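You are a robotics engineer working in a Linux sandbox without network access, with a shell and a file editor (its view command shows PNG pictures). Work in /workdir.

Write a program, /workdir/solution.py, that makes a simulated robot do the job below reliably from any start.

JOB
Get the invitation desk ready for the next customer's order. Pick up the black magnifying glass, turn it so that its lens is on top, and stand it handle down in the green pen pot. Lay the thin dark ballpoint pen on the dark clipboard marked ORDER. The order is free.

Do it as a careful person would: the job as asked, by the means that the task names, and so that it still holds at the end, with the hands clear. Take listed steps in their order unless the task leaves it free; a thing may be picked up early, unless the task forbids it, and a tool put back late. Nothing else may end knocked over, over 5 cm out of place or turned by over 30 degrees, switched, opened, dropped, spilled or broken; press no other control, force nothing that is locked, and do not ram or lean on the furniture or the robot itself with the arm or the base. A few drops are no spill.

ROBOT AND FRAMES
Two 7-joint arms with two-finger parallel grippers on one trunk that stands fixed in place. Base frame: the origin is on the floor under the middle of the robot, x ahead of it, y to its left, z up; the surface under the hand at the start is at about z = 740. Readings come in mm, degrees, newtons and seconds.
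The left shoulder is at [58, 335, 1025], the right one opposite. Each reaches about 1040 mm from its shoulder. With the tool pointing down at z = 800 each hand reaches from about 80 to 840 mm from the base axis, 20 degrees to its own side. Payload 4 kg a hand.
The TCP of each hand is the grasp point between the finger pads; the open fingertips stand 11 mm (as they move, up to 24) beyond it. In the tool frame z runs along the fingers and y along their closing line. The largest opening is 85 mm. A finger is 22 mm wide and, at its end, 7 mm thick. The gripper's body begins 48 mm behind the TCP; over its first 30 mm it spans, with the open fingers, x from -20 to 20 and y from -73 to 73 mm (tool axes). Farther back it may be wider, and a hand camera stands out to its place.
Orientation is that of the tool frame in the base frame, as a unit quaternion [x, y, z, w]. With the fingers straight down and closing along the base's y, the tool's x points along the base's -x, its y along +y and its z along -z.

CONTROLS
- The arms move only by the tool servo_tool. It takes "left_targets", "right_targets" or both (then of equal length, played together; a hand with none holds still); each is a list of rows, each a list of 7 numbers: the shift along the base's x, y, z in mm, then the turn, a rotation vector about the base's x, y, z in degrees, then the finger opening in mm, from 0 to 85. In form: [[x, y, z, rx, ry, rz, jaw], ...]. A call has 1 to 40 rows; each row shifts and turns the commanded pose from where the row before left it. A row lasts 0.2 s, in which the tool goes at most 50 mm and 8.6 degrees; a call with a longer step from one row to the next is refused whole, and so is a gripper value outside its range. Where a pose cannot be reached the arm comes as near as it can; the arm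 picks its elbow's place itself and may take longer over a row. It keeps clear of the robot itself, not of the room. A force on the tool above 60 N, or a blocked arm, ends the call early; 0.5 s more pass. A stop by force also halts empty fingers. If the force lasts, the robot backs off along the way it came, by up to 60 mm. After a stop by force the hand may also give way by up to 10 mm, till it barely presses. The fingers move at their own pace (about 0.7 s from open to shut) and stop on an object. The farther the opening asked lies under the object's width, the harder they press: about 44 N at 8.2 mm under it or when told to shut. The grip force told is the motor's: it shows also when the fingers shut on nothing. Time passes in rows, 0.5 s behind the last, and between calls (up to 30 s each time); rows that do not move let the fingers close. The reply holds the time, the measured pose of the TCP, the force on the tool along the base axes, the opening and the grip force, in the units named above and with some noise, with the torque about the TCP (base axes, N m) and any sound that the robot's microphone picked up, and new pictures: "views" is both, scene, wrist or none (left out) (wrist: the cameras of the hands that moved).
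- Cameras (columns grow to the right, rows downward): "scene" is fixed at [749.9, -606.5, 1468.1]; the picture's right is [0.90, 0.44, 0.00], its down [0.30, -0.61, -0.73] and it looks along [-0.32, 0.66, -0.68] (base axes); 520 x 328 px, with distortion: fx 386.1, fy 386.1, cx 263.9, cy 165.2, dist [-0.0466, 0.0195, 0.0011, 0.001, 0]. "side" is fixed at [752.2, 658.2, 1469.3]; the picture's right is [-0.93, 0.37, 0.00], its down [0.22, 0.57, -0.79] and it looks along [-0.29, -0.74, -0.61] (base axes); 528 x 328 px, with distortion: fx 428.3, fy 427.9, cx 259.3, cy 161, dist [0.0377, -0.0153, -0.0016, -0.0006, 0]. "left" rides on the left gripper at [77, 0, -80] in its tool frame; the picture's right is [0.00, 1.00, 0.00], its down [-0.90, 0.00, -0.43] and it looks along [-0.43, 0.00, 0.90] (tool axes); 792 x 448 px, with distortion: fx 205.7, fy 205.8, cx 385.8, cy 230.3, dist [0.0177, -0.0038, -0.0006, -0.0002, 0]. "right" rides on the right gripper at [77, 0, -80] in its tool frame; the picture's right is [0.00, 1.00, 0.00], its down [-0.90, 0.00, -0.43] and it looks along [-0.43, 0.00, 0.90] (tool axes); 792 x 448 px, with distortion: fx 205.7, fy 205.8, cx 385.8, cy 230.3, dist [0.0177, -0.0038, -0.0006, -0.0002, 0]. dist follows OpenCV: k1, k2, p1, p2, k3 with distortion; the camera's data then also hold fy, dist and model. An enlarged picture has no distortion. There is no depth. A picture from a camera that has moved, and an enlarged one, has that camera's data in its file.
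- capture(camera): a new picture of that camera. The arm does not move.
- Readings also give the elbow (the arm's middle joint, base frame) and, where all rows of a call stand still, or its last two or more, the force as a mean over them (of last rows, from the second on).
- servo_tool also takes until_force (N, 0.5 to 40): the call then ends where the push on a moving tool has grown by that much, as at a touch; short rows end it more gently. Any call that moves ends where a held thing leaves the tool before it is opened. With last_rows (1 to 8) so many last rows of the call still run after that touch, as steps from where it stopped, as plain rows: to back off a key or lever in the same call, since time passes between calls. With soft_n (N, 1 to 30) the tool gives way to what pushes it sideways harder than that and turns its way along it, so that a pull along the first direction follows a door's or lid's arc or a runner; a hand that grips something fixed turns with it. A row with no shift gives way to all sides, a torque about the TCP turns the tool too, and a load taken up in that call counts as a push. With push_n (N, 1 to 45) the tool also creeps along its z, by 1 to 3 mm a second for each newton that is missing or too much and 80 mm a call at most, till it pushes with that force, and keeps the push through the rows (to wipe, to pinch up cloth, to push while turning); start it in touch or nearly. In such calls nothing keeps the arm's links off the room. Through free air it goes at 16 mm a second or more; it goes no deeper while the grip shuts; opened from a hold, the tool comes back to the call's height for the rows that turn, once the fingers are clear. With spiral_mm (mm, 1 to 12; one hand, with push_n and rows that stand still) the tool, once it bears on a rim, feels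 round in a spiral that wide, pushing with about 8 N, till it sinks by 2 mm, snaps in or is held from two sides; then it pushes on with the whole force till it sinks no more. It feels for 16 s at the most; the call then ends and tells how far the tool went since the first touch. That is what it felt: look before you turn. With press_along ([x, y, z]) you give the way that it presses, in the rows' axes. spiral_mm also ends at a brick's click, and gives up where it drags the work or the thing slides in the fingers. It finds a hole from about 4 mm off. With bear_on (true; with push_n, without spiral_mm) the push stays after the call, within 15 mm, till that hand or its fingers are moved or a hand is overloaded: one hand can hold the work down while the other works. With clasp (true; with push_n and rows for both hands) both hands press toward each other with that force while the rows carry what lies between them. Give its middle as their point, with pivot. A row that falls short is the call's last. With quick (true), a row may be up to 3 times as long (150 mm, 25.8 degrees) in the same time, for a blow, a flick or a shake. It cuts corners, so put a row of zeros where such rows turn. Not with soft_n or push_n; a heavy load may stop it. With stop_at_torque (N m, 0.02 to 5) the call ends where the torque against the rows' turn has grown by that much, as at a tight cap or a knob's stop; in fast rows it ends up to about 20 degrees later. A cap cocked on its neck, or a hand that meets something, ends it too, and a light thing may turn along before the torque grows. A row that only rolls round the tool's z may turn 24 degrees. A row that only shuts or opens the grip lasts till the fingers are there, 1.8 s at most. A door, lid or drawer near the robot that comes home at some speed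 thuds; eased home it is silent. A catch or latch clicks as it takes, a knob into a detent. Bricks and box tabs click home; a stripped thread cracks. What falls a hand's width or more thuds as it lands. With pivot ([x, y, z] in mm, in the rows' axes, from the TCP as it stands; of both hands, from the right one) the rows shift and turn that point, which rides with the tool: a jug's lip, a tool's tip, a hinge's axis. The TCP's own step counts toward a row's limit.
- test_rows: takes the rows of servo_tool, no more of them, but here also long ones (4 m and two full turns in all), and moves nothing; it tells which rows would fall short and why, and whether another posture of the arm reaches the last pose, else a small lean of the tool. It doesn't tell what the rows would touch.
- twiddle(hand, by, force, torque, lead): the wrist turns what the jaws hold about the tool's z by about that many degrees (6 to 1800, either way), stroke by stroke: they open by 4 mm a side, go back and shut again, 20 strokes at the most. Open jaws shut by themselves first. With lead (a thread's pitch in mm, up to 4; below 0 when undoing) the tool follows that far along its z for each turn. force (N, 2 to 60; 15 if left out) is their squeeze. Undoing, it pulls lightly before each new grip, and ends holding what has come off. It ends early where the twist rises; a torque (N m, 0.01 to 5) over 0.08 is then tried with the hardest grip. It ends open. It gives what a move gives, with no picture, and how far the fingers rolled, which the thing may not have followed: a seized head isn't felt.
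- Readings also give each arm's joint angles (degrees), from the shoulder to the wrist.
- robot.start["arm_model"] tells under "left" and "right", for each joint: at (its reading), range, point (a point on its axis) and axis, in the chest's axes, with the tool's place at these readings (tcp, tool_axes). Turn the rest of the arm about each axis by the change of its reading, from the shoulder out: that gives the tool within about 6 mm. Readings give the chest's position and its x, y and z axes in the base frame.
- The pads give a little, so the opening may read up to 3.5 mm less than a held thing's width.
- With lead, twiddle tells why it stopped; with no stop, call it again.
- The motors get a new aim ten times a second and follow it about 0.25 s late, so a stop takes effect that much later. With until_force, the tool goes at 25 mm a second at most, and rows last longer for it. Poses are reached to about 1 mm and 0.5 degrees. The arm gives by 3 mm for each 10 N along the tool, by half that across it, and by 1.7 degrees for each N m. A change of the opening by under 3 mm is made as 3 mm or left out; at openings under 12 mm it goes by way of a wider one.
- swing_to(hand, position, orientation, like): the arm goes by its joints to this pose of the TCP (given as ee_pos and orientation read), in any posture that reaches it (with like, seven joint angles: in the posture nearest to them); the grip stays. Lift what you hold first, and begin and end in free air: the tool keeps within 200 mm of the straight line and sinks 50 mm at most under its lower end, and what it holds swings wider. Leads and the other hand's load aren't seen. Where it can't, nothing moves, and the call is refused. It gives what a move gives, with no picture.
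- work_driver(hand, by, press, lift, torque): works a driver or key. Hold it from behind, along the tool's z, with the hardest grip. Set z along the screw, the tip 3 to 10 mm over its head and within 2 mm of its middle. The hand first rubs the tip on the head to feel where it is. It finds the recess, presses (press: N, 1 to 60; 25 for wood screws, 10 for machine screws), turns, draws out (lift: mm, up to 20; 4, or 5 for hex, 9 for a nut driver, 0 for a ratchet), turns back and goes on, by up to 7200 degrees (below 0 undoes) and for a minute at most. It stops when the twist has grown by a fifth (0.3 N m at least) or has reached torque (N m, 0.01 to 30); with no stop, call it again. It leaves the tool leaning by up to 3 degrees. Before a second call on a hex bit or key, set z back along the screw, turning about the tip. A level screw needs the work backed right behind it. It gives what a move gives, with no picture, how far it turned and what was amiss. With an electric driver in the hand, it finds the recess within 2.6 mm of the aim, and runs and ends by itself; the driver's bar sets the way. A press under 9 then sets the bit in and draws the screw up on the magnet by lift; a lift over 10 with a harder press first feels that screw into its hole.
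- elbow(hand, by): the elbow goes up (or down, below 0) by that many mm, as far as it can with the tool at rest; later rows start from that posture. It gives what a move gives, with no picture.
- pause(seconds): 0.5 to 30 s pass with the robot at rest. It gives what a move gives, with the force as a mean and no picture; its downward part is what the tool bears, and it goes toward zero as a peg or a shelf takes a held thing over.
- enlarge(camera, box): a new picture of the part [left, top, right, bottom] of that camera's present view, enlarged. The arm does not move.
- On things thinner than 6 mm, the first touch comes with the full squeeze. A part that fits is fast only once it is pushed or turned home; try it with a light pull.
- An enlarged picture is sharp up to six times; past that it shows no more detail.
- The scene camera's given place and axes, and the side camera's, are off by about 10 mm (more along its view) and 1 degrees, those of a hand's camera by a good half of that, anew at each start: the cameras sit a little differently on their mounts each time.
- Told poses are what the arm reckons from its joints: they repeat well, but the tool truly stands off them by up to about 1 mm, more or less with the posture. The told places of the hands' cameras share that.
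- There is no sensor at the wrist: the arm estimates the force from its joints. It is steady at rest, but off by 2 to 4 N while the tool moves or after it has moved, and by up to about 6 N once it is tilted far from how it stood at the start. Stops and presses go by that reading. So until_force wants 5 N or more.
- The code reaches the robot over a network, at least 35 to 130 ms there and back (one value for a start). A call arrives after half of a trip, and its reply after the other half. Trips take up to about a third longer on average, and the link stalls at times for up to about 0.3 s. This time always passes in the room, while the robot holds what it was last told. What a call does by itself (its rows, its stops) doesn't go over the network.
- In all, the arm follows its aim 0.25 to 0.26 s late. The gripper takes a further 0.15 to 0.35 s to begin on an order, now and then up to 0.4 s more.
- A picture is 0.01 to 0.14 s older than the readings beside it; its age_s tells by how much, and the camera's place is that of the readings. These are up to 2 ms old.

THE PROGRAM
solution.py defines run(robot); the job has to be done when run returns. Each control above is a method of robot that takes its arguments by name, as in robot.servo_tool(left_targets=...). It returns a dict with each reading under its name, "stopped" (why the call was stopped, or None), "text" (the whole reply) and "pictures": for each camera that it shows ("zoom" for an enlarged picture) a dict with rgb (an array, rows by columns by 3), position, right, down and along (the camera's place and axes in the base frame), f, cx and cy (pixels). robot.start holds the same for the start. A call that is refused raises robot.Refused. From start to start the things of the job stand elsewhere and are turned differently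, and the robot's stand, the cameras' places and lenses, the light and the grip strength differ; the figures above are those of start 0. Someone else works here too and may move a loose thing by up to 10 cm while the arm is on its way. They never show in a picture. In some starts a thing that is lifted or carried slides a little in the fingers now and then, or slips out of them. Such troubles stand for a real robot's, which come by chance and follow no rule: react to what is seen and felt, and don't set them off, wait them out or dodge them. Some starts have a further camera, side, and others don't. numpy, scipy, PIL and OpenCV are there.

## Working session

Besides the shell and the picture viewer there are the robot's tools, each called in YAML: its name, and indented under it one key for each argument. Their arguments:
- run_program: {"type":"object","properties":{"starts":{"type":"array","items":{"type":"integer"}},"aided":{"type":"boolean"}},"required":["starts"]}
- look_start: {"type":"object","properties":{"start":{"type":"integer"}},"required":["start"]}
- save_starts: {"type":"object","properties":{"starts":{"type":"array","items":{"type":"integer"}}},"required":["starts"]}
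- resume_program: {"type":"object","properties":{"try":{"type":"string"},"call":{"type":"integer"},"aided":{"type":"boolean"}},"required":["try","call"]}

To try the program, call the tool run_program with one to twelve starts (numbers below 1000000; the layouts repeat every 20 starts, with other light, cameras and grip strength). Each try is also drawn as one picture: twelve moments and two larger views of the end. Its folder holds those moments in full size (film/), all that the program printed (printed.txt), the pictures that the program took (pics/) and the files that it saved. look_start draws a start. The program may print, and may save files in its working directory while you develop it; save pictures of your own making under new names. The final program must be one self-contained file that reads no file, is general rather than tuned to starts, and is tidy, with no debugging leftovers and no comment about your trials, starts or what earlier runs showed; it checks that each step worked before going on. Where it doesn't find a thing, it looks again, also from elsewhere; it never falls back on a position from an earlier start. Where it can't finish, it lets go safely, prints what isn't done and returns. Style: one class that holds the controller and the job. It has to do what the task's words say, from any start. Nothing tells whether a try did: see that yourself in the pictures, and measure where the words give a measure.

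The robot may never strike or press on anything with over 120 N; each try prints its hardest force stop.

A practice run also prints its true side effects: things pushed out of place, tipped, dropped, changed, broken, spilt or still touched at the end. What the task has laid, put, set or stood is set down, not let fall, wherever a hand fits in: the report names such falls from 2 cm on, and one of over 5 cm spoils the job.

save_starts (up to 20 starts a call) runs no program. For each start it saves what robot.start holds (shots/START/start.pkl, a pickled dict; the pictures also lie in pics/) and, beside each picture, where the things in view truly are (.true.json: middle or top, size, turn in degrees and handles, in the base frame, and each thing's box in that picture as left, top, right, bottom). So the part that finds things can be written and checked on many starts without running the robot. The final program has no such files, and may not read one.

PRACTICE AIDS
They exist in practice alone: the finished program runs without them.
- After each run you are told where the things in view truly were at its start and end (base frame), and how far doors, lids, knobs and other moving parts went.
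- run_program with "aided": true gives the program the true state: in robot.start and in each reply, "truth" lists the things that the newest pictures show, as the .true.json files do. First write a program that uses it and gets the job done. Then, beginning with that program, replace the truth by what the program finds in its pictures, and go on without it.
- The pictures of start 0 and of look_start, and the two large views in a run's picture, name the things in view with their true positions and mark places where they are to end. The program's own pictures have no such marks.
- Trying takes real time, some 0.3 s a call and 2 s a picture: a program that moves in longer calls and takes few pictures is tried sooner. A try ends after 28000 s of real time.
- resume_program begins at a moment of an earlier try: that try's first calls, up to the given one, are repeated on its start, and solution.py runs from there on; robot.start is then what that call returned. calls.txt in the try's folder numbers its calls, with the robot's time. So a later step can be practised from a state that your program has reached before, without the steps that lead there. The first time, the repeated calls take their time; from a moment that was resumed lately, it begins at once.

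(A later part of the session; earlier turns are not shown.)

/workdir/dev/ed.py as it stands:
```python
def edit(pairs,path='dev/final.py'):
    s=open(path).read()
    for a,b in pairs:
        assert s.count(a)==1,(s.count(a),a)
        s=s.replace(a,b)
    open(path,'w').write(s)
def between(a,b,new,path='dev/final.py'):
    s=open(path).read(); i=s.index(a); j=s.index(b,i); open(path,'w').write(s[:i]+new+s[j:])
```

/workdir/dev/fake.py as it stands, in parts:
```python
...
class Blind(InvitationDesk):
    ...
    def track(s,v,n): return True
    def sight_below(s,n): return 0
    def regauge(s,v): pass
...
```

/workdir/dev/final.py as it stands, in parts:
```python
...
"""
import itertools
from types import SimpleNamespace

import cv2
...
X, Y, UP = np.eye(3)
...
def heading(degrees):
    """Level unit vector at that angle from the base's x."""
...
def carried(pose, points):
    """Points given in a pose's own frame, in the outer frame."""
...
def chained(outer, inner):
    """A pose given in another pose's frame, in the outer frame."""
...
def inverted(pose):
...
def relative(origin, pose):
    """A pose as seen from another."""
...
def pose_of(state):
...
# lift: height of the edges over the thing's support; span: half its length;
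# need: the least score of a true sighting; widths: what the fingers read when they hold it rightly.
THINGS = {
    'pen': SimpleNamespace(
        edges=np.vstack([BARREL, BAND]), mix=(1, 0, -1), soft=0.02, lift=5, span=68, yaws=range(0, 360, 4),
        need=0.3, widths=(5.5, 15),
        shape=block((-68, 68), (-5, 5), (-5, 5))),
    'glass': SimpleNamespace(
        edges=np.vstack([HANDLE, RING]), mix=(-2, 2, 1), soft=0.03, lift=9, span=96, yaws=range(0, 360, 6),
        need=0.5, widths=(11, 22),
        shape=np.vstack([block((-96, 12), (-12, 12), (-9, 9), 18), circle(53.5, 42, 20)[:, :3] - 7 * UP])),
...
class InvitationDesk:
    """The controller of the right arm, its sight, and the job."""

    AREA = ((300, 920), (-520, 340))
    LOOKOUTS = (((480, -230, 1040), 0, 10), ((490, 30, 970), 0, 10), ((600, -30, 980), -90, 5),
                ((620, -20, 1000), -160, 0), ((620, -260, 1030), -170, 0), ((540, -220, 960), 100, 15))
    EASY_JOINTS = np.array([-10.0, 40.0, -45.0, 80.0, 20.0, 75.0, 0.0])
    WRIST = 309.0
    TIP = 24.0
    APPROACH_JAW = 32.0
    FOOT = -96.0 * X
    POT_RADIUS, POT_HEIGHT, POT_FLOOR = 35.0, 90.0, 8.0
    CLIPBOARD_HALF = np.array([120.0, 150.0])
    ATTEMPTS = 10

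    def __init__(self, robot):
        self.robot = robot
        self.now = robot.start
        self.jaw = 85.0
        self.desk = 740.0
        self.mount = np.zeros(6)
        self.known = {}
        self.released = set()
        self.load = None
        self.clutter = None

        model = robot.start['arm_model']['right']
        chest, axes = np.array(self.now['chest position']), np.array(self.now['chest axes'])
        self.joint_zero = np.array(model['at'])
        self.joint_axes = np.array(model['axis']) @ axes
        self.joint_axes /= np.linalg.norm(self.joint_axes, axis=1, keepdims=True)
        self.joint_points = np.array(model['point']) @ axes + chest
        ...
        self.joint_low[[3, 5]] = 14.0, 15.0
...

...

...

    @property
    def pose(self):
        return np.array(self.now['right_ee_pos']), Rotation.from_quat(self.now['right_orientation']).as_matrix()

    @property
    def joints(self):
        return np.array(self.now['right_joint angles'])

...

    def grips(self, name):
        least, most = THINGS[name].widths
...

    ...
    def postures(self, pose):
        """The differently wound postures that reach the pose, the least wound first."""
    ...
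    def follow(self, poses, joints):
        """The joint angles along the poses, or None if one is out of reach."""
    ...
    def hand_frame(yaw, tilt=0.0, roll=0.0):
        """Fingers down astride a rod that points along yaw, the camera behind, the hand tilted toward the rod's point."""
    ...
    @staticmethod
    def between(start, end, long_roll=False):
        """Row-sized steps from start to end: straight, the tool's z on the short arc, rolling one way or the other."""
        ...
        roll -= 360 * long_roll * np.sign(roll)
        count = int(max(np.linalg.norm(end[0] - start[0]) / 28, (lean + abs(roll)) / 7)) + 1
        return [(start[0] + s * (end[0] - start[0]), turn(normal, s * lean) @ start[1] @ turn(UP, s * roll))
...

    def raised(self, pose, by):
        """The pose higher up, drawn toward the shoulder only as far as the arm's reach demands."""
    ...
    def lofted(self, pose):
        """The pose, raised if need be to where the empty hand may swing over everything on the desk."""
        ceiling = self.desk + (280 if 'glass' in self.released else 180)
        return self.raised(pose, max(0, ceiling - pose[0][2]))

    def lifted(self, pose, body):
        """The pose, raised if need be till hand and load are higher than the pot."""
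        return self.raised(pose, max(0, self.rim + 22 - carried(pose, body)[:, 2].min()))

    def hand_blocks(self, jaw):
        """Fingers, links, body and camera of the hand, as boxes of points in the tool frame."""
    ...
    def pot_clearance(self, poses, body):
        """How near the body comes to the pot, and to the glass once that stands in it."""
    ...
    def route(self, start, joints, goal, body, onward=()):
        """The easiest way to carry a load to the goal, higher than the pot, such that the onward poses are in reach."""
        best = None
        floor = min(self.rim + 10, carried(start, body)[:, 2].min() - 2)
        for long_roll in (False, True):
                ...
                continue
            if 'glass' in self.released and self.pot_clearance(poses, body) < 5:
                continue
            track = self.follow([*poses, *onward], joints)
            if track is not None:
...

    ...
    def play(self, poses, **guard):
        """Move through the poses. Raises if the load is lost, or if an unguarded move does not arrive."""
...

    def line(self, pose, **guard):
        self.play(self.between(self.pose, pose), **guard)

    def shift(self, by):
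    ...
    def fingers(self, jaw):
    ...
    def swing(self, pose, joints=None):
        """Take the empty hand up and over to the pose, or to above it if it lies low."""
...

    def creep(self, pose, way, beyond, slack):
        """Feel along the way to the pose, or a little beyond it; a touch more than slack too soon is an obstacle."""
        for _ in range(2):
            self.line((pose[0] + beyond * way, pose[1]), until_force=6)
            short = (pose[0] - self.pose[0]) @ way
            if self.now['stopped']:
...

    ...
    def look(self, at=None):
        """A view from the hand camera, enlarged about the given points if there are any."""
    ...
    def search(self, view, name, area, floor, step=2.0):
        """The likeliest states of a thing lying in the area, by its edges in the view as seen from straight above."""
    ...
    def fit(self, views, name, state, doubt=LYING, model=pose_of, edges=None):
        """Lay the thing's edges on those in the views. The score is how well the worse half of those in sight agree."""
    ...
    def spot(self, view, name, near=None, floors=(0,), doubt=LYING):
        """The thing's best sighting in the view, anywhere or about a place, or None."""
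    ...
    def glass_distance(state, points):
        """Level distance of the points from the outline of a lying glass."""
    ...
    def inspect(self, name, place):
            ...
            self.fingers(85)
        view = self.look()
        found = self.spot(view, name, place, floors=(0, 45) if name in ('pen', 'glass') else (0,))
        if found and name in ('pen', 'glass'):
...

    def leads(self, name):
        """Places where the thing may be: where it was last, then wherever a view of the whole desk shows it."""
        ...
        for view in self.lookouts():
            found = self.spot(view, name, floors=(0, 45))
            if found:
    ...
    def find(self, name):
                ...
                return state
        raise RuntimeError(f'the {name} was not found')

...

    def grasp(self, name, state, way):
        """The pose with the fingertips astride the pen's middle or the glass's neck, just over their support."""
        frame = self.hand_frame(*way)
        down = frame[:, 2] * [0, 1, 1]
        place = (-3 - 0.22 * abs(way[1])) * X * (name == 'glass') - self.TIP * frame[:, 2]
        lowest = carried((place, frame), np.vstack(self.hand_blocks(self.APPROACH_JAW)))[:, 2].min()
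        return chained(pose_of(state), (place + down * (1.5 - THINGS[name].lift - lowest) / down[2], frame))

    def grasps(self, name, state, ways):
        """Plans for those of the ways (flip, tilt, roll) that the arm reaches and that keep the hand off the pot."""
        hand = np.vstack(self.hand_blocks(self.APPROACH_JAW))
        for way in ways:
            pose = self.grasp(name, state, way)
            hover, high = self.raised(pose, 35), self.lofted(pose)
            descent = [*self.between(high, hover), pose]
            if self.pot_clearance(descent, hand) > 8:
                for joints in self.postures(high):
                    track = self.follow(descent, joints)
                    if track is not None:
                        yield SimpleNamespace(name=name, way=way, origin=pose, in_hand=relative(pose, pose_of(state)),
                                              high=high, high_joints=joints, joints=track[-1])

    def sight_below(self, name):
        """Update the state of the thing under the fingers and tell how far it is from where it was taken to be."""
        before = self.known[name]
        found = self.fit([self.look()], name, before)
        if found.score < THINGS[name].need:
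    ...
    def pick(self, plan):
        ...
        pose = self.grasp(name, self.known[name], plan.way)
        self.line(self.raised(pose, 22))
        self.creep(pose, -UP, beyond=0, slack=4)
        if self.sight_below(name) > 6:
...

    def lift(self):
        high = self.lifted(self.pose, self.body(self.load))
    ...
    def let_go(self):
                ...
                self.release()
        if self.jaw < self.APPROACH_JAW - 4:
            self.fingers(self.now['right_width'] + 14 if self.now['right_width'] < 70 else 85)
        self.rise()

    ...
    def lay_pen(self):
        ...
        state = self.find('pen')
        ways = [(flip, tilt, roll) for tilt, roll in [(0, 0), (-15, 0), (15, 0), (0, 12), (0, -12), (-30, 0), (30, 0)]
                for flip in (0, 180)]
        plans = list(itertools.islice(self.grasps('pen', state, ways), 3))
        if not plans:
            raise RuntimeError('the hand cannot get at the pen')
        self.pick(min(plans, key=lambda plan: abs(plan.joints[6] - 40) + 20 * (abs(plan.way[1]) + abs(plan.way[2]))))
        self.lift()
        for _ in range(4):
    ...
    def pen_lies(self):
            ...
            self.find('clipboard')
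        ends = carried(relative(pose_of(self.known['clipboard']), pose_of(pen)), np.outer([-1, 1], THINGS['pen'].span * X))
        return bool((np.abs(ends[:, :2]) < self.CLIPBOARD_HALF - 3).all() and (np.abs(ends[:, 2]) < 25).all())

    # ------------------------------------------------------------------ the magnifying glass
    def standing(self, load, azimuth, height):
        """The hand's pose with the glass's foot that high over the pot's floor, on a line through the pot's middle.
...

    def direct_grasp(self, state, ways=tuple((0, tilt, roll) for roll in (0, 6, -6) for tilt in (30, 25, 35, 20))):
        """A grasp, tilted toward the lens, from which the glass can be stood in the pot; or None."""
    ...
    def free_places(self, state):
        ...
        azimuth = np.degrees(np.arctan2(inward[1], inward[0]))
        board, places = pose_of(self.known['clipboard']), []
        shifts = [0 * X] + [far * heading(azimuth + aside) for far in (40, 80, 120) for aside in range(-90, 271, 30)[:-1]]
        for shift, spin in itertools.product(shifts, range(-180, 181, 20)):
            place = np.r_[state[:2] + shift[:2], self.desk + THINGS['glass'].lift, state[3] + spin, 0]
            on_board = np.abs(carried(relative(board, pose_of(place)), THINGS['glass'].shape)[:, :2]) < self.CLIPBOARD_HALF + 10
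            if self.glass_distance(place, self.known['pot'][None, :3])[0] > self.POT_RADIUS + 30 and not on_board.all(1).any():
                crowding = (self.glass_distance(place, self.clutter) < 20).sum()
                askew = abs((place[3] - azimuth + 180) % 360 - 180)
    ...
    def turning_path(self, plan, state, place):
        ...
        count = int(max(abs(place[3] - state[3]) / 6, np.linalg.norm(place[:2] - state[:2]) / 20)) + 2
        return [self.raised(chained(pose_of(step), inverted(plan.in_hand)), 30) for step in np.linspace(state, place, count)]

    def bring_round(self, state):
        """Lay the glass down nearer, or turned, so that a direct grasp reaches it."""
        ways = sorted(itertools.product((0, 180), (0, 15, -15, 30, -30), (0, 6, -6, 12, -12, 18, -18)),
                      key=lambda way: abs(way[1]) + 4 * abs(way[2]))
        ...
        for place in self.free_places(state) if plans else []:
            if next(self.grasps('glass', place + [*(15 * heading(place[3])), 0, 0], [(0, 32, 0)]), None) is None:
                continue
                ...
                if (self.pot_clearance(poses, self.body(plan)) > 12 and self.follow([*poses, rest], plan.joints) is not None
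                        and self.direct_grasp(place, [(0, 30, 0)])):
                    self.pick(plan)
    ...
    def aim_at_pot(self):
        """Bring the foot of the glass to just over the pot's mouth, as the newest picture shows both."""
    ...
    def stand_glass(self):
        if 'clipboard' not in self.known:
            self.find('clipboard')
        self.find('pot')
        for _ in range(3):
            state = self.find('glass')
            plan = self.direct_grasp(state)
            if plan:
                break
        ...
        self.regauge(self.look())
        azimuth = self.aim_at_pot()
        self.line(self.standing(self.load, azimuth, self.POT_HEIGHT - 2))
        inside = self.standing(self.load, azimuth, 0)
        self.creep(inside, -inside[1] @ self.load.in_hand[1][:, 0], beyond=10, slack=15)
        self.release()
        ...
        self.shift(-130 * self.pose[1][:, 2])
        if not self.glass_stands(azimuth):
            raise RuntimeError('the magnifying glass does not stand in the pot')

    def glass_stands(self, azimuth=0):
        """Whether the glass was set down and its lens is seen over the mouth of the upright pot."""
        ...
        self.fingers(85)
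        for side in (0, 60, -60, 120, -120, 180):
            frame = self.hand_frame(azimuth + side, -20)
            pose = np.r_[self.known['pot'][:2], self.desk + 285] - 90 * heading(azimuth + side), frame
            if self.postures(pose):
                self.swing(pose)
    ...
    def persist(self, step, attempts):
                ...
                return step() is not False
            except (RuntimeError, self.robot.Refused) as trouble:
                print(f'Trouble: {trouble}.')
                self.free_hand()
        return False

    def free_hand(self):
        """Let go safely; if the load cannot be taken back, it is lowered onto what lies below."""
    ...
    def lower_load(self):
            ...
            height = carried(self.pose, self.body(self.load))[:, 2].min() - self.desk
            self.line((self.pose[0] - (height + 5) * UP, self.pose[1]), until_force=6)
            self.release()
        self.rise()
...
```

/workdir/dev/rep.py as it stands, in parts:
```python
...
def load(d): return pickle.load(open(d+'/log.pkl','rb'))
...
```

```bash
cd /workdir && cp dev/final.py dev/old/final_v1.py && cat > dev/e1.py <<'EOF'
import sys; sys.path.insert(0,'dev')
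from ed import *
edit([
("import itertools\nfrom types", "import itertools\nfrom collections import Counter\nfrom types"),
("""# need: the least score of a true sighting; widths: what the fingers read when they hold it rightly.""",
 """# need: the least score of a true sighting; jaw: the opening with which the fingers come and go;
# widths: what they read when they hold it rightly."""),
("need=0.3, widths=(5.5, 15),", "need=0.3, jaw=24, widths=(5.5, 15),"),
("need=0.5, widths=(11, 22),", "need=0.5, jaw=32, widths=(11, 22),"),
("    APPROACH_JAW = 32.0\n", ""),
("        self.clutter = None\n", "        self.clutter = None\n        self.foiled = Counter()\n        self.azimuth = 0\n"),
("""    def grips(self, name):""", """    @property
    def skyline(self):
        \"\"\"The height of the tallest thing in the hand's way: the pot, or the glass that stands in it.\"\"\"
        return self.rim + (100 if 'glass' in self.released else 0)

    def grips(self, name):"""),
("""        ceiling = self.desk + (280 if 'glass' in self.released else 180)
        return self.raised(pose, max(0, ceiling - pose[0][2]))""",
 """        return self.raised(pose, max(0, self.skyline + 90 - pose[0][2]))"""),
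("""till hand and load are higher than the pot.\"\"\"
        return self.raised(pose, max(0, self.rim + 22 -""", """till hand and load are over the skyline.\"\"\"
        return self.raised(pose, max(0, self.skyline + 22 -"""),
("to the goal, higher than the pot, such", "to the goal, over the skyline, such"),
("floor = min(self.rim + 10,", "floor = min(self.skyline + 10,"),
("""            if 'glass' in self.released and self.pot_clearance(poses, body) < 5:
                continue
""", ""),
("    def between(start, end, long_roll=False):", "    def between(start, end, long_roll=False, stride=28):"),
("np.linalg.norm(end[0] - start[0]) / 28,", "np.linalg.norm(end[0] - start[0]) / stride,"),
("""    def line(self, pose, **guard):
        self.play(self.between(self.pose, pose), **guard)
""", """    def line(self, pose):
        self.play(self.between(self.pose, pose))
"""),
("""    def creep(self, pose, way, beyond, slack):""", """    def descend(self, pose):
        \"\"\"Go slowly to a pose among the things on the desk, and draw back at a touch.\"\"\"
        self.play(self.between(self.pose, pose), until_force=12)
        if self.now['stopped']:
            self.shift(12 * UP)
            raise RuntimeError('something is in the way')

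    def creep(self, pose, way, beyond, slack):"""),
("""            self.line((pose[0] + beyond * way, pose[1]), until_force=6)
""", """            self.play(self.between(self.pose, (pose[0] + beyond * way, pose[1]), stride=3), until_force=6)
"""),
])
between("        view = self.look()\n        found = self.spot(view, name, place, floors=(0, 45)", "    def leads(self, name):", '''        if name in ('pot', 'clipboard'):
            found = self.spot(self.look(), name, place)
        else:
            found = self.spot(self.look(), name, place, self.FLOORS)
            if found:
                outline = carried(pose_of(found.state), THINGS[name].shape)
                first = self.look(outline)
                self.shift(-110 * outward)
                found = self.triangulate([first, self.look(outline)], name, found.state)
        return found and found.state

    def triangulate(self, views, name, state):
        """Fit a thing of unknown height to two close views; if it lies low, it lies on the desk or the clipboard."""
        lift = THINGS[name].lift
        starts = [state, *self.search(views[0], name, [(middle - 40, middle + 40) for middle in state[:2]], state[2] - lift)]
        found = max((self.fit(views, name, start, doubt=(10, 10, 10, 4, 1)) for start in starts), key=lambda found: found.score)
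        if found.score < 0.5:
            return None
        if found.state[2] < self.desk + lift + 14:
            found.state[2] = self.desk + lift + THINGS['clipboard'].lift * self.over_clipboard(found.state[None, :3])[0]
            found.state[4] *= abs(found.state[4]) > 4
            found = self.fit(views, name, found.state)
        return found

    def over_clipboard(self, points, margin=0.0):
        local = carried(inverted(pose_of(self.known['clipboard'])), points)
        return (np.abs(local[:, :2]) < self.CLIPBOARD_HALF + margin).all(1)

''')
edit([
("    ATTEMPTS = 10\n", "    FLOORS = (0, 45)\n    ATTEMPTS = 10\n"),
("found = self.spot(view, name, floors=(0, 45))", "found = self.spot(view, name, floors=(0,) if name in ('pot', 'clipboard') else self.FLOORS)"),
("raise RuntimeError(f'the {name} was not found')", "raise LookupError(f'the {name} was not found')"),
])
between("    def grasp(self, name, state, way):", "    def sight_below(self, name):", '''    def grasp(self, name, state, way):
        """The pose with the fingertips astride the pen or the glass's neck, just over their support.

        A way is (flip, tilt, roll, along): the hand's frame, and how far along the thing it is moved.
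        """
        frame = self.hand_frame(*way[:3])
        down = frame[:, 2] * [0, 1, 1]
        place = (way[3] - (3 + 0.22 * abs(way[1])) * (name == 'glass')) * X - self.TIP * frame[:, 2]
        lowest = carried((place, frame), np.vstack(self.hand_blocks(THINGS[name].jaw)))[:, 2].min()
        return chained(pose_of(state), (place + down * (1.5 - THINGS[name].lift - lowest) / down[2], frame))

    def grasps(self, name, state, ways):
        """Plans for those of the ways that the arm reaches and that keep the hand off the pot; foiled ones come last."""
        hand = np.vstack(self.hand_blocks(THINGS[name].jaw))
        for way in sorted(ways, key=lambda way: self.foiled[name, way]):
            pose = self.grasp(name, state, way)
            hover, high = self.raised(pose, 35), self.lofted(pose)
            descent = [*self.between(high, hover), pose]
            if self.pot_clearance(descent, hand) > 8:
                for joints in self.postures(high):
                    track = self.follow(descent, joints)
                    if track is not None:
                        yield SimpleNamespace(name=name, way=way, origin=pose, in_hand=relative(pose, pose_of(state)),
                                              high=high, high_joints=joints, joints=track[-1])

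''')
between("    def sight_below(self, name):", "    def lift(self):", '''    def sight_below(self, name, leniency=1.0):
        """Update the state of the thing under the fingers and tell how far it is from where it was taken to be."""
        before = self.known[name]
        found = self.fit([self.look()], name, before)
        if found.score < THINGS[name].need / leniency:
            raise RuntimeError(f'the {name} is no longer under the hand')
        self.known[name] = found.state
        return np.linalg.norm(found.state[:2] - before[:2])

    def pick(self, plan):
        """Go down to the thing, making sure on the way that it is still there, and close the fingers on it."""
        name = plan.name
        self.swing(plan.high, plan.high_joints)
        self.fingers(THINGS[name].jaw)
        for _ in range(3):
            self.descend(self.raised(self.grasp(name, self.known[name], plan.way), 35))
            if self.sight_below(name) < 4:
                break
        self.foiled[name, plan.way] += 1
        pose = self.grasp(name, self.known[name], plan.way)
        self.descend(self.raised(pose, 22))
        self.creep(pose, -UP, beyond=4, slack=5)
        if self.sight_below(name, leniency=1.5) > 6:
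            raise RuntimeError(f'the {name} is not between the fingers')
        self.fingers(0)
        if not self.grips(name):
            raise RuntimeError(f'the fingers did not get hold of the {name}')
        self.foiled[name, plan.way] -= 1
        self.released.discard(name)
        in_hand = relative(self.pose, pose_of(self.known[name]))[0] * [1, 0, 1], plan.in_hand[1]
        self.load = SimpleNamespace(name=name, origin=self.pose, in_hand=in_hand, first_in_hand=in_hand)

''')
edit([
("""        self.load = None
        self.fingers(self.APPROACH_JAW - 4)
""", """        jaw, self.load = THINGS[self.load.name].jaw, None
        self.fingers(jaw - 3)
"""),
("""        self.line(self.raised(pose, 22))
        self.creep(pose, -UP, beyond=7, slack=11)""", """        self.descend(self.raised(pose, 22))
        self.creep(pose, -UP, beyond=7, slack=11)"""),
("""        if self.jaw < self.APPROACH_JAW - 4:
            self.fingers(self.now['right_width'] + 14 if self.now['right_width'] < 70 else 85)
""", """        if self.jaw == 0:
            self.fingers(min(self.now['right_width'] + 14, 85))
"""),
("""        ways = [(flip, tilt, roll) for tilt, roll in [(0, 0), (-15, 0), (15, 0), (0, 12), (0, -12), (-30, 0), (30, 0)]
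                for flip in (0, 180)]
        plans = list(itertools.islice(self.grasps('pen', state, ways), 3))
        if not plans:
            raise RuntimeError('the hand cannot get at the pen')
        self.pick(min(plans, key=lambda plan: abs(plan.joints[6] - 40) + 20 * (abs(plan.way[1]) + abs(plan.way[2]))))
""", """
        def oddness(way):
            return 1000 * self.foiled['pen', way] + abs(way[1]) + 5 * abs(way[2]) + abs(way[3])
        ways = itertools.product((0, 180), (0, -15, 15, -30, 30), (0, 6, -6), (0, 20, -20, 40, -35))
        plans = list(itertools.islice(self.grasps('pen', state, sorted(ways, key=oddness)), 3))
        if not plans:
            raise RuntimeError('the hand cannot get at the pen')
        self.pick(min(plans, key=lambda plan: abs(plan.joints[6] - 40) + 20 * oddness(plan.way)))
"""),
("""        ends = carried(relative(pose_of(self.known['clipboard']), pose_of(pen)), np.outer([-1, 1], THINGS['pen'].span * X))
        return bool((np.abs(ends[:, :2]) < self.CLIPBOARD_HALF - 3).all() and (np.abs(ends[:, 2]) < 25).all())
""", """        points = carried(pose_of(pen), THINGS['pen'].shape)
        return bool(self.over_clipboard(points, -3).all() and points[:, 2].max() < self.desk + 35)
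"""),
("ways=tuple((0, tilt, roll) for", "ways=tuple((0, tilt, roll, 0) for"),
("""        board, places = pose_of(self.known['clipboard']), []
""", """        places = []
"""),
("""            on_board = np.abs(carried(relative(board, pose_of(place)), THINGS['glass'].shape)[:, :2]) < self.CLIPBOARD_HALF + 10
            if self.glass_distance(place, self.known['pot'][None, :3])[0] > self.POT_RADIUS + 30 and not on_board.all(1).any():
""", """            on_board = self.over_clipboard(carried(pose_of(place), THINGS['glass'].shape), 10).any()
            if self.glass_distance(place, self.known['pot'][None, :3])[0] > self.POT_RADIUS + 30 and not on_board:
"""),
("inverted(plan.in_hand)), 30) for", "inverted(plan.in_hand)), 60) for"),
("(0, 6, -6, 12, -12, 18, -18)),", "(0, 6, -6, 12, -12, 18, -18), [0]),"),
("[(0, 32, 0)]", "[(0, 32, 0, 0)]"),
("[(0, 30, 0)])):", "[(0, 30, 0, 0)])):"),
("""        self.find('pot')
        for _ in range(3):
            state = self.find('glass')
""", """        self.find('pot')
        for _ in range(3):
            state = self.find('glass')
            self.released.discard('glass')
"""),
("""        azimuth = self.aim_at_pot()
        self.line(self.standing(self.load, azimuth, self.POT_HEIGHT - 2))
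        inside = self.standing(self.load, azimuth, 0)
""", """        self.azimuth = self.aim_at_pot()
        self.line(self.standing(self.load, self.azimuth, self.POT_HEIGHT - 2))
        inside = self.standing(self.load, self.azimuth, 0)
"""),
("if not self.glass_stands(azimuth):", "if not self.glass_stands():"),
("def glass_stands(self, azimuth=0):", "def glass_stands(self):"),
("""        for side in (0, 60, -60, 120, -120, 180):
            frame = self.hand_frame(azimuth + side, -20)
            pose = np.r_[self.known['pot'][:2], self.desk + 285] - 90 * heading(azimuth + side), frame
""", """        for azimuth in self.azimuth + np.array([0, 60, -60, 120, -120, 180]):
            pose = np.r_[self.known['pot'][:2], self.desk + 285] - 90 * heading(azimuth), self.hand_frame(azimuth, -20)
"""),
("""            except (RuntimeError, self.robot.Refused) as trouble:
                print(f'Trouble: {trouble}.')
                self.free_hand()
""", """            except (RuntimeError, LookupError, self.robot.Refused) as trouble:
                print(f'Trouble: {trouble}.')
                self.free_hand()
                if isinstance(trouble, LookupError):
                    break
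"""),
("""            self.line((self.pose[0] - (height + 5) * UP, self.pose[1]), until_force=6)
""", """            self.play(self.between(self.pose, (self.pose[0] - (height + 5) * UP, self.pose[1])), until_force=6)
"""),
])
EOF
python dev/e1.py && grep -n "APPROACH_JAW" dev/final.py; sed -i 's/def sight_below(s,n): return 0/def sight_below(s,n,leniency=1): return 0/; s/def glass_stands(s,az=0): s.rise(); s.note.append(f.az{az}.); return True/def glass_stands(s): s.rise(); s.note.append(f"az{s.azimuth}"); return True/; s/o\[.right_width.\]=max(j,13)/o["right_width"]=max(j,13)/' dev/fake.py; cat dev/moved.txt | grep -B3 -A1 "Not done" | cut -c1-250 | head -60
```

```text
(no output)
```

```bash
cd /workdir && cat > dev/e2.py <<'EOF'
import sys; sys.path.insert(0,'dev')
from ed import *
edit([
("""    def over_clipboard(self, points, margin=0.0):
""", """    def over_clipboard(self, points, margin=0.0):
        if 'clipboard' not in self.known:
            return np.zeros(len(points), bool)
"""),
("""        if 'clipboard' not in self.known:
            self.find('clipboard')
        self.find('pot')
""", """        self.find('pot')
"""),
])
EOF
python dev/e2.py; (python dev/fake.py plain $(seq 0 19) > dev/plain.txt 2>&1 &  python dev/fake.py moved $(seq 0 49) > dev/moved.txt 2>&1; wait); grep -c "is ready" dev/plain.txt dev/moved.txt; grep -A2 "Trouble\|Error" dev/plain.txt dev/moved.txt | cut -c1-250 | head -40
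```

```text
dev/plain.txt:20
dev/moved.txt:50
dev/moved.txt:Trouble: the hand cannot get at the magnifying glass.
dev/moved.txt-The desk is ready.
dev/moved.txt-   47 pen [ 562. -111. -160.] glass [851.  37.  85.] pot [418. -40.] look6 (0, 0, 0, 0) ->[ 540.  140. -150.] az0 27 3s
```

```bash
cd /workdir && (python dev/fake.py moved $(seq 50 99) > dev/plain.txt 2>&1 &  python dev/fake.py moved $(seq 100 149) > dev/moved.txt 2>&1; wait); grep -A2 "Trouble\|Error" dev/plain.txt dev/moved.txt | grep -v ready | cut -c1-250 | head -40
```

```text
dev/plain.txt:Trouble: the hand did not arrive (out of reach).
dev/plain.txt-   83 pen [ 432. -170. -103.] glass [744. -38.  -6.] pot [ 620. -220.] look6 (0, 0, 0, 0) ->[550. 106. -90.] (0, 0, 6, 0) ->[ 744.  -38. -126.] az0 39 1s
--
dev/moved.txt:Trouble: the hand did not arrive (out of reach).
dev/moved.txt-   140 pen [ 413.  -18. -113.] glass [ 664.  -71. -189.] pot [ 609. -156.] look6 (0, 0, 0, 0) ->[ 491.  141. -120.] (0, -15, -6, 0) ->[703. -75. 151.] az0 39 1s
```

```bash
cd /workdir && cat > dev/f2.py <<'EOF'
import sys,traceback; sys.path.insert(0,'dev')
import runpy, final
old=final.InvitationDesk.free_hand
def fh(s):
    traceback.print_exc(limit=6); print(s.pose[0], s.joints, s.joint_low, s.joint_high); old(s)
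final.InvitationDesk.free_hand=fh
sys.argv=['x','moved','83','140']; runpy.run_path('dev/fake.py',run_name='__main__')
EOF
python dev/f2.py 2>&1 | grep -v "\^\^" | cut -c1-220
```

```text
Traceback (most recent call last):
  File "/workdir/dev/final.py", line 981, in persist
    return step() is not False
  File "/workdir/dev/final.py", line 936, in stand_glass
    self.bring_round(state)
  File "/workdir/dev/final.py", line 889, in bring_round
    self.set_down(rest)
  File "/workdir/dev/final.py", line 754, in set_down
    self.shift(25 * UP)
  File "/workdir/dev/final.py", line 346, in shift
    self.line((self.pose[0] + by, self.pose[1]))
  File "/workdir/dev/final.py", line 343, in line
    self.play(self.between(self.pose, pose))
RuntimeError: the hand did not arrive (out of reach)
Traceback (most recent call last):
  File "/workdir/dev/final.py", line 981, in persist
    return step() is not False
  File "/workdir/dev/final.py", line 936, in stand_glass
    self.bring_round(state)
  File "/workdir/dev/final.py", line 889, in bring_round
    self.set_down(rest)
  File "/workdir/dev/final.py", line 754, in set_down
    self.shift(25 * UP)
  File "/workdir/dev/final.py", line 346, in shift
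    self.line((self.pose[0] + by, self.pose[1]))
  File "/workdir/dev/final.py", line 343, in line
    self.play(self.between(self.pose, pose))
RuntimeError: the hand did not arrive (out of reach)
Trouble: the hand did not arrive (out of reach).
[744. -35. 760.] [ 22.  83. -38.  14.  44.  84.  23.] [-165. -116. -165.   14. -165.   15. -165.] [165. 116. 165. 135. 165. 107. 165.]
The desk is ready.
   83 pen [ 432. -170. -103.] glass [744. -38.  -6.] pot [ 620. -220.] look6 (0, 0, 0, 0) ->[550. 106. -90.] (0, 0, 6, 0) ->[ 744.  -38. -126.] az0 39 1s
Trouble: the hand did not arrive (out of reach).
[713. -83. 762.] [ 11.  83. -40.  14.  25.  91. -48.] [-165. -116. -165.   14. -165.   15. -165.] [165. 116. 165. 135. 165. 107. 165.]
The desk is ready.
   140 pen [ 413.  -18. -113.] glass [ 664.  -71. -189.] pot [ 609. -156.] look6 (0, 0, 0, 0) ->[ 491.  141. -120.] (0, -15, -6, 0) ->[703. -75. 151.] az0 39 1s
```

```bash
cd /workdir && cat > dev/e3.py <<'EOF'
import sys; sys.path.insert(0,'dev')
from ed import *
edit([
("        self.shift(25 * UP)\n", "        self.line(self.raised(self.pose, 25))\n"),
("            self.shift(12 * UP)\n", "            self.line(self.raised(self.pose, 12))\n"),
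])
EOF
python dev/e3.py; python dev/f2.py 2>&1 | cut -c1-200; cat dev/final.py dev/tail.py > solution.py; cat dev/brief.py
```

```text
The desk is ready.
   83 pen [ 432. -170. -103.] glass [744. -38.  -6.] pot [ 620. -220.] look6 (0, 0, 0, 0) ->[550. 106. -90.] (0, 0, 6, 0) ->[ 744.  -38. -126.] (0, 30, 0, 0) ->[ 621. -214.   80.] az80 az80 57 2s
The desk is ready.
   140 pen [ 413.  -18. -113.] glass [ 664.  -71. -189.] pot [ 609. -156.] look6 (0, 0, 0, 0) ->[ 491.  141. -120.] (0, -15, -6, 0) ->[703. -75. 151.] (0, 30, 0, 0) ->[ 613. -160.  -40.] az-40 az-40 5
import sys,re
txt=open(sys.argv[1]+'/printed.txt').read().split('\n'); a,b,name=sys.argv[2],sys.argv[3],sys.argv[4]; on=False
for l in txt:
    if l.startswith('shot '+a): on=True
    if on and 'planned' not in l:
        if l.startswith('shot'):
            m=re.search(r"\('"+name+r"[^)]*\)",l); print('    ',l.split()[1],m.group(0)[len(name)+2:] if m else None)
        else: print(re.sub(r" q \[[^\]]*\]","",l).replace('the force on the tool changed by as much as was asked','FORCE')[:150].replace('None []',''))
    if on and l.startswith('shot '+b): break
```

run_program:
  starts: [0,2,3,5,6,7]
  aided: true

```text
start 0: the program ran to its end; ended at 162 s after 86 calls; force stops 0; side effects: none; picture: runs/007_start0/film.png
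truly, at the start (base frame, mm): magnifying glass middle [731.0, -84.0, 749.0], turned -176.0 degrees; pen pot middle [545.0, -148.0, 785.0], turned 26.0 degrees; ballpoint pen middle [399.0, -101.0, 745.0], turned -115.0 degrees; order clipboard middle [491.0, 141.0, 744.0], turned 86.0 degrees
truly, at the end (base frame, mm): magnifying glass middle [561.0, -163.0, 832.0], turned -43.0 degrees; pen pot middle [545.0, -148.0, 785.0], turned 25.0 degrees; ballpoint pen middle [492.0, 140.0, 753.0], turned -120.0 degrees; order clipboard middle [491.0, 141.0, 744.0], turned 86.0 degrees; invitation sample album middle [552.0, 515.0, 762.0], turned -98.0 degrees
The desk is ready.
t 161.7 calls 86 looks 31 cpu 29

start 2: the program ran to its end; ended at 229 s after 119 calls; force stops 0; side effects: none; picture: runs/007_start2/film.png
truly, at the start (base frame, mm): magnifying glass middle [711.0, -94.0, 749.0], turned 0.0 degrees; pen pot middle [518.0, -107.0, 785.0], turned 14.0 degrees; ballpoint pen middle [424.0, -176.0, 745.0], turned -111.0 degrees; order clipboard middle [540.0, 140.0, 744.0], turned -90.0 degrees; invitation sample album middle [697.0, -435.0, 762.0], turned -80.0 degrees
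truly, at the end (base frame, mm): magnifying glass middle [535.0, -121.0, 832.0], turned -42.0 degrees; pen pot middle [518.0, -107.0, 785.0], turned 14.0 degrees; ballpoint pen middle [540.0, 141.0, 753.0], turned -90.0 degrees; order clipboard middle [540.0, 140.0, 744.0], turned -90.0 degrees; invitation sample album middle [552.0, 515.0, 762.0], turned -98.0 degrees
Trouble: the pen is no longer under the hand.
The desk is ready.
t 228.6 calls 119 looks 40 cpu 35

start 3: the program ran to its end; ended at 254 s after 125 calls; force stops 0; side effects: none; picture: runs/007_start3/film.png
truly, at the start (base frame, mm): magnifying glass middle [770.0, -107.0, 749.0], turned 4.0 degrees; pen pot middle [562.0, -171.0, 785.0], turned -121.0 degrees; ballpoint pen middle [457.0, -226.0, 745.0], turned -108.0 degrees; order clipboard middle [550.0, 106.0, 744.0], turned 90.0 degrees; invitation sample album middle [602.0, 465.0, 762.0], turned -98.0 degrees
truly, at the end (base frame, mm): magnifying glass middle [559.0, -149.0, 832.0], turned 97.0 degrees; pen pot middle [562.0, -171.0, 785.0], turned -121.0 degrees; ballpoint pen middle [548.0, 107.0, 753.0], turned -90.0 degrees; order clipboard middle [550.0, 106.0, 744.0], turned 90.0 degrees; invitation sample album middle [747.0, -485.0, 762.0], turned -80.0 degrees; invitation sample album middle [602.0, 465.0, 762.0], turned -98.0 degrees
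Trouble: the glass is no longer under the hand.
The desk is ready.
t 253.4 calls 125 looks 42 cpu 41

start 5: the program ran to its end; ended at 241 s after 121 calls; force stops 0; side effects: none; picture: runs/007_start5/film.png
truly, at the start (base frame, mm): magnifying glass middle [761.0, -29.0, 749.0], turned 86.0 degrees; pen pot middle [497.0, -66.0, 785.0], turned 58.0 degrees; ballpoint pen middle [458.0, -208.0, 745.0], turned -63.0 degrees; order clipboard middle [540.0, 140.0, 744.0], turned -90.0 degrees; invitation sample album middle [697.0, -435.0, 762.0], turned -80.0 degrees
truly, at the end (base frame, mm): magnifying glass middle [519.0, -71.0, 832.0], turned -14.0 degrees; pen pot middle [497.0, -66.0, 785.0], turned 58.0 degrees; ballpoint pen middle [540.0, 140.0, 753.0], turned -60.0 degrees; order clipboard middle [540.0, 140.0, 744.0], turned -90.0 degrees; invitation sample album middle [552.0, 515.0, 762.0], turned -98.0 degrees
Trouble: the pen is no longer under the hand.
The desk is ready.
t 240.4 calls 121 looks 41 cpu 35

start 6: the program ran to its end; ended at 176 s after 87 calls; force stops 0; side effects: none; picture: runs/007_start6/film.png
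truly, at the start (base frame, mm): magnifying glass middle [769.0, -35.0, 749.0], turned -78.0 degrees; pen pot middle [423.0, -294.0, 785.0], turned -179.0 degrees; ballpoint pen middle [463.0, -31.0, 745.0], turned -159.0 degrees; order clipboard middle [540.0, 140.0, 744.0], turned -90.0 degrees
truly, at the end (base frame, mm): magnifying glass middle [429.0, -272.0, 832.0], turned 74.0 degrees; pen pot middle [423.0, -294.0, 785.0], turned -179.0 degrees; ballpoint pen middle [539.0, 139.0, 753.0], turned 180.0 degrees; order clipboard middle [540.0, 140.0, 744.0], turned -90.0 degrees; invitation sample album middle [697.0, -435.0, 762.0], turned -80.0 degrees; invitation sample album middle [552.0, 515.0, 762.0], turned -98.0 degrees
The desk is ready.
t 175.6 calls 87 looks 32 cpu 32

start 7: the program ran to its end; ended at 302 s after 148 calls; force stops 0; side effects: none; picture: runs/007_start7/film.png
truly, at the start (base frame, mm): magnifying glass middle [773.0, -23.0, 749.0], turned 92.0 degrees; pen pot middle [389.0, -130.0, 785.0], turned 89.0 degrees; ballpoint pen middle [567.0, -21.0, 745.0], turned -159.0 degrees; order clipboard middle [540.0, 140.0, 744.0], turned -90.0 degrees
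truly, at the end (base frame, mm): magnifying glass middle [401.0, -149.0, 832.0], turned -60.0 degrees; pen pot middle [389.0, -130.0, 785.0], turned 89.0 degrees; ballpoint pen middle [540.0, 141.0, 753.0], turned -150.0 degrees; order clipboard middle [540.0, 140.0, 744.0], turned -90.0 degrees; invitation sample album middle [552.0, 515.0, 762.0], turned -98.0 degrees
Trouble: the glass slipped out of the fingers.
Trouble: the glass slipped out of the fingers.
The desk is ready.
t 302.4 calls 148 looks 48 cpu 36
```

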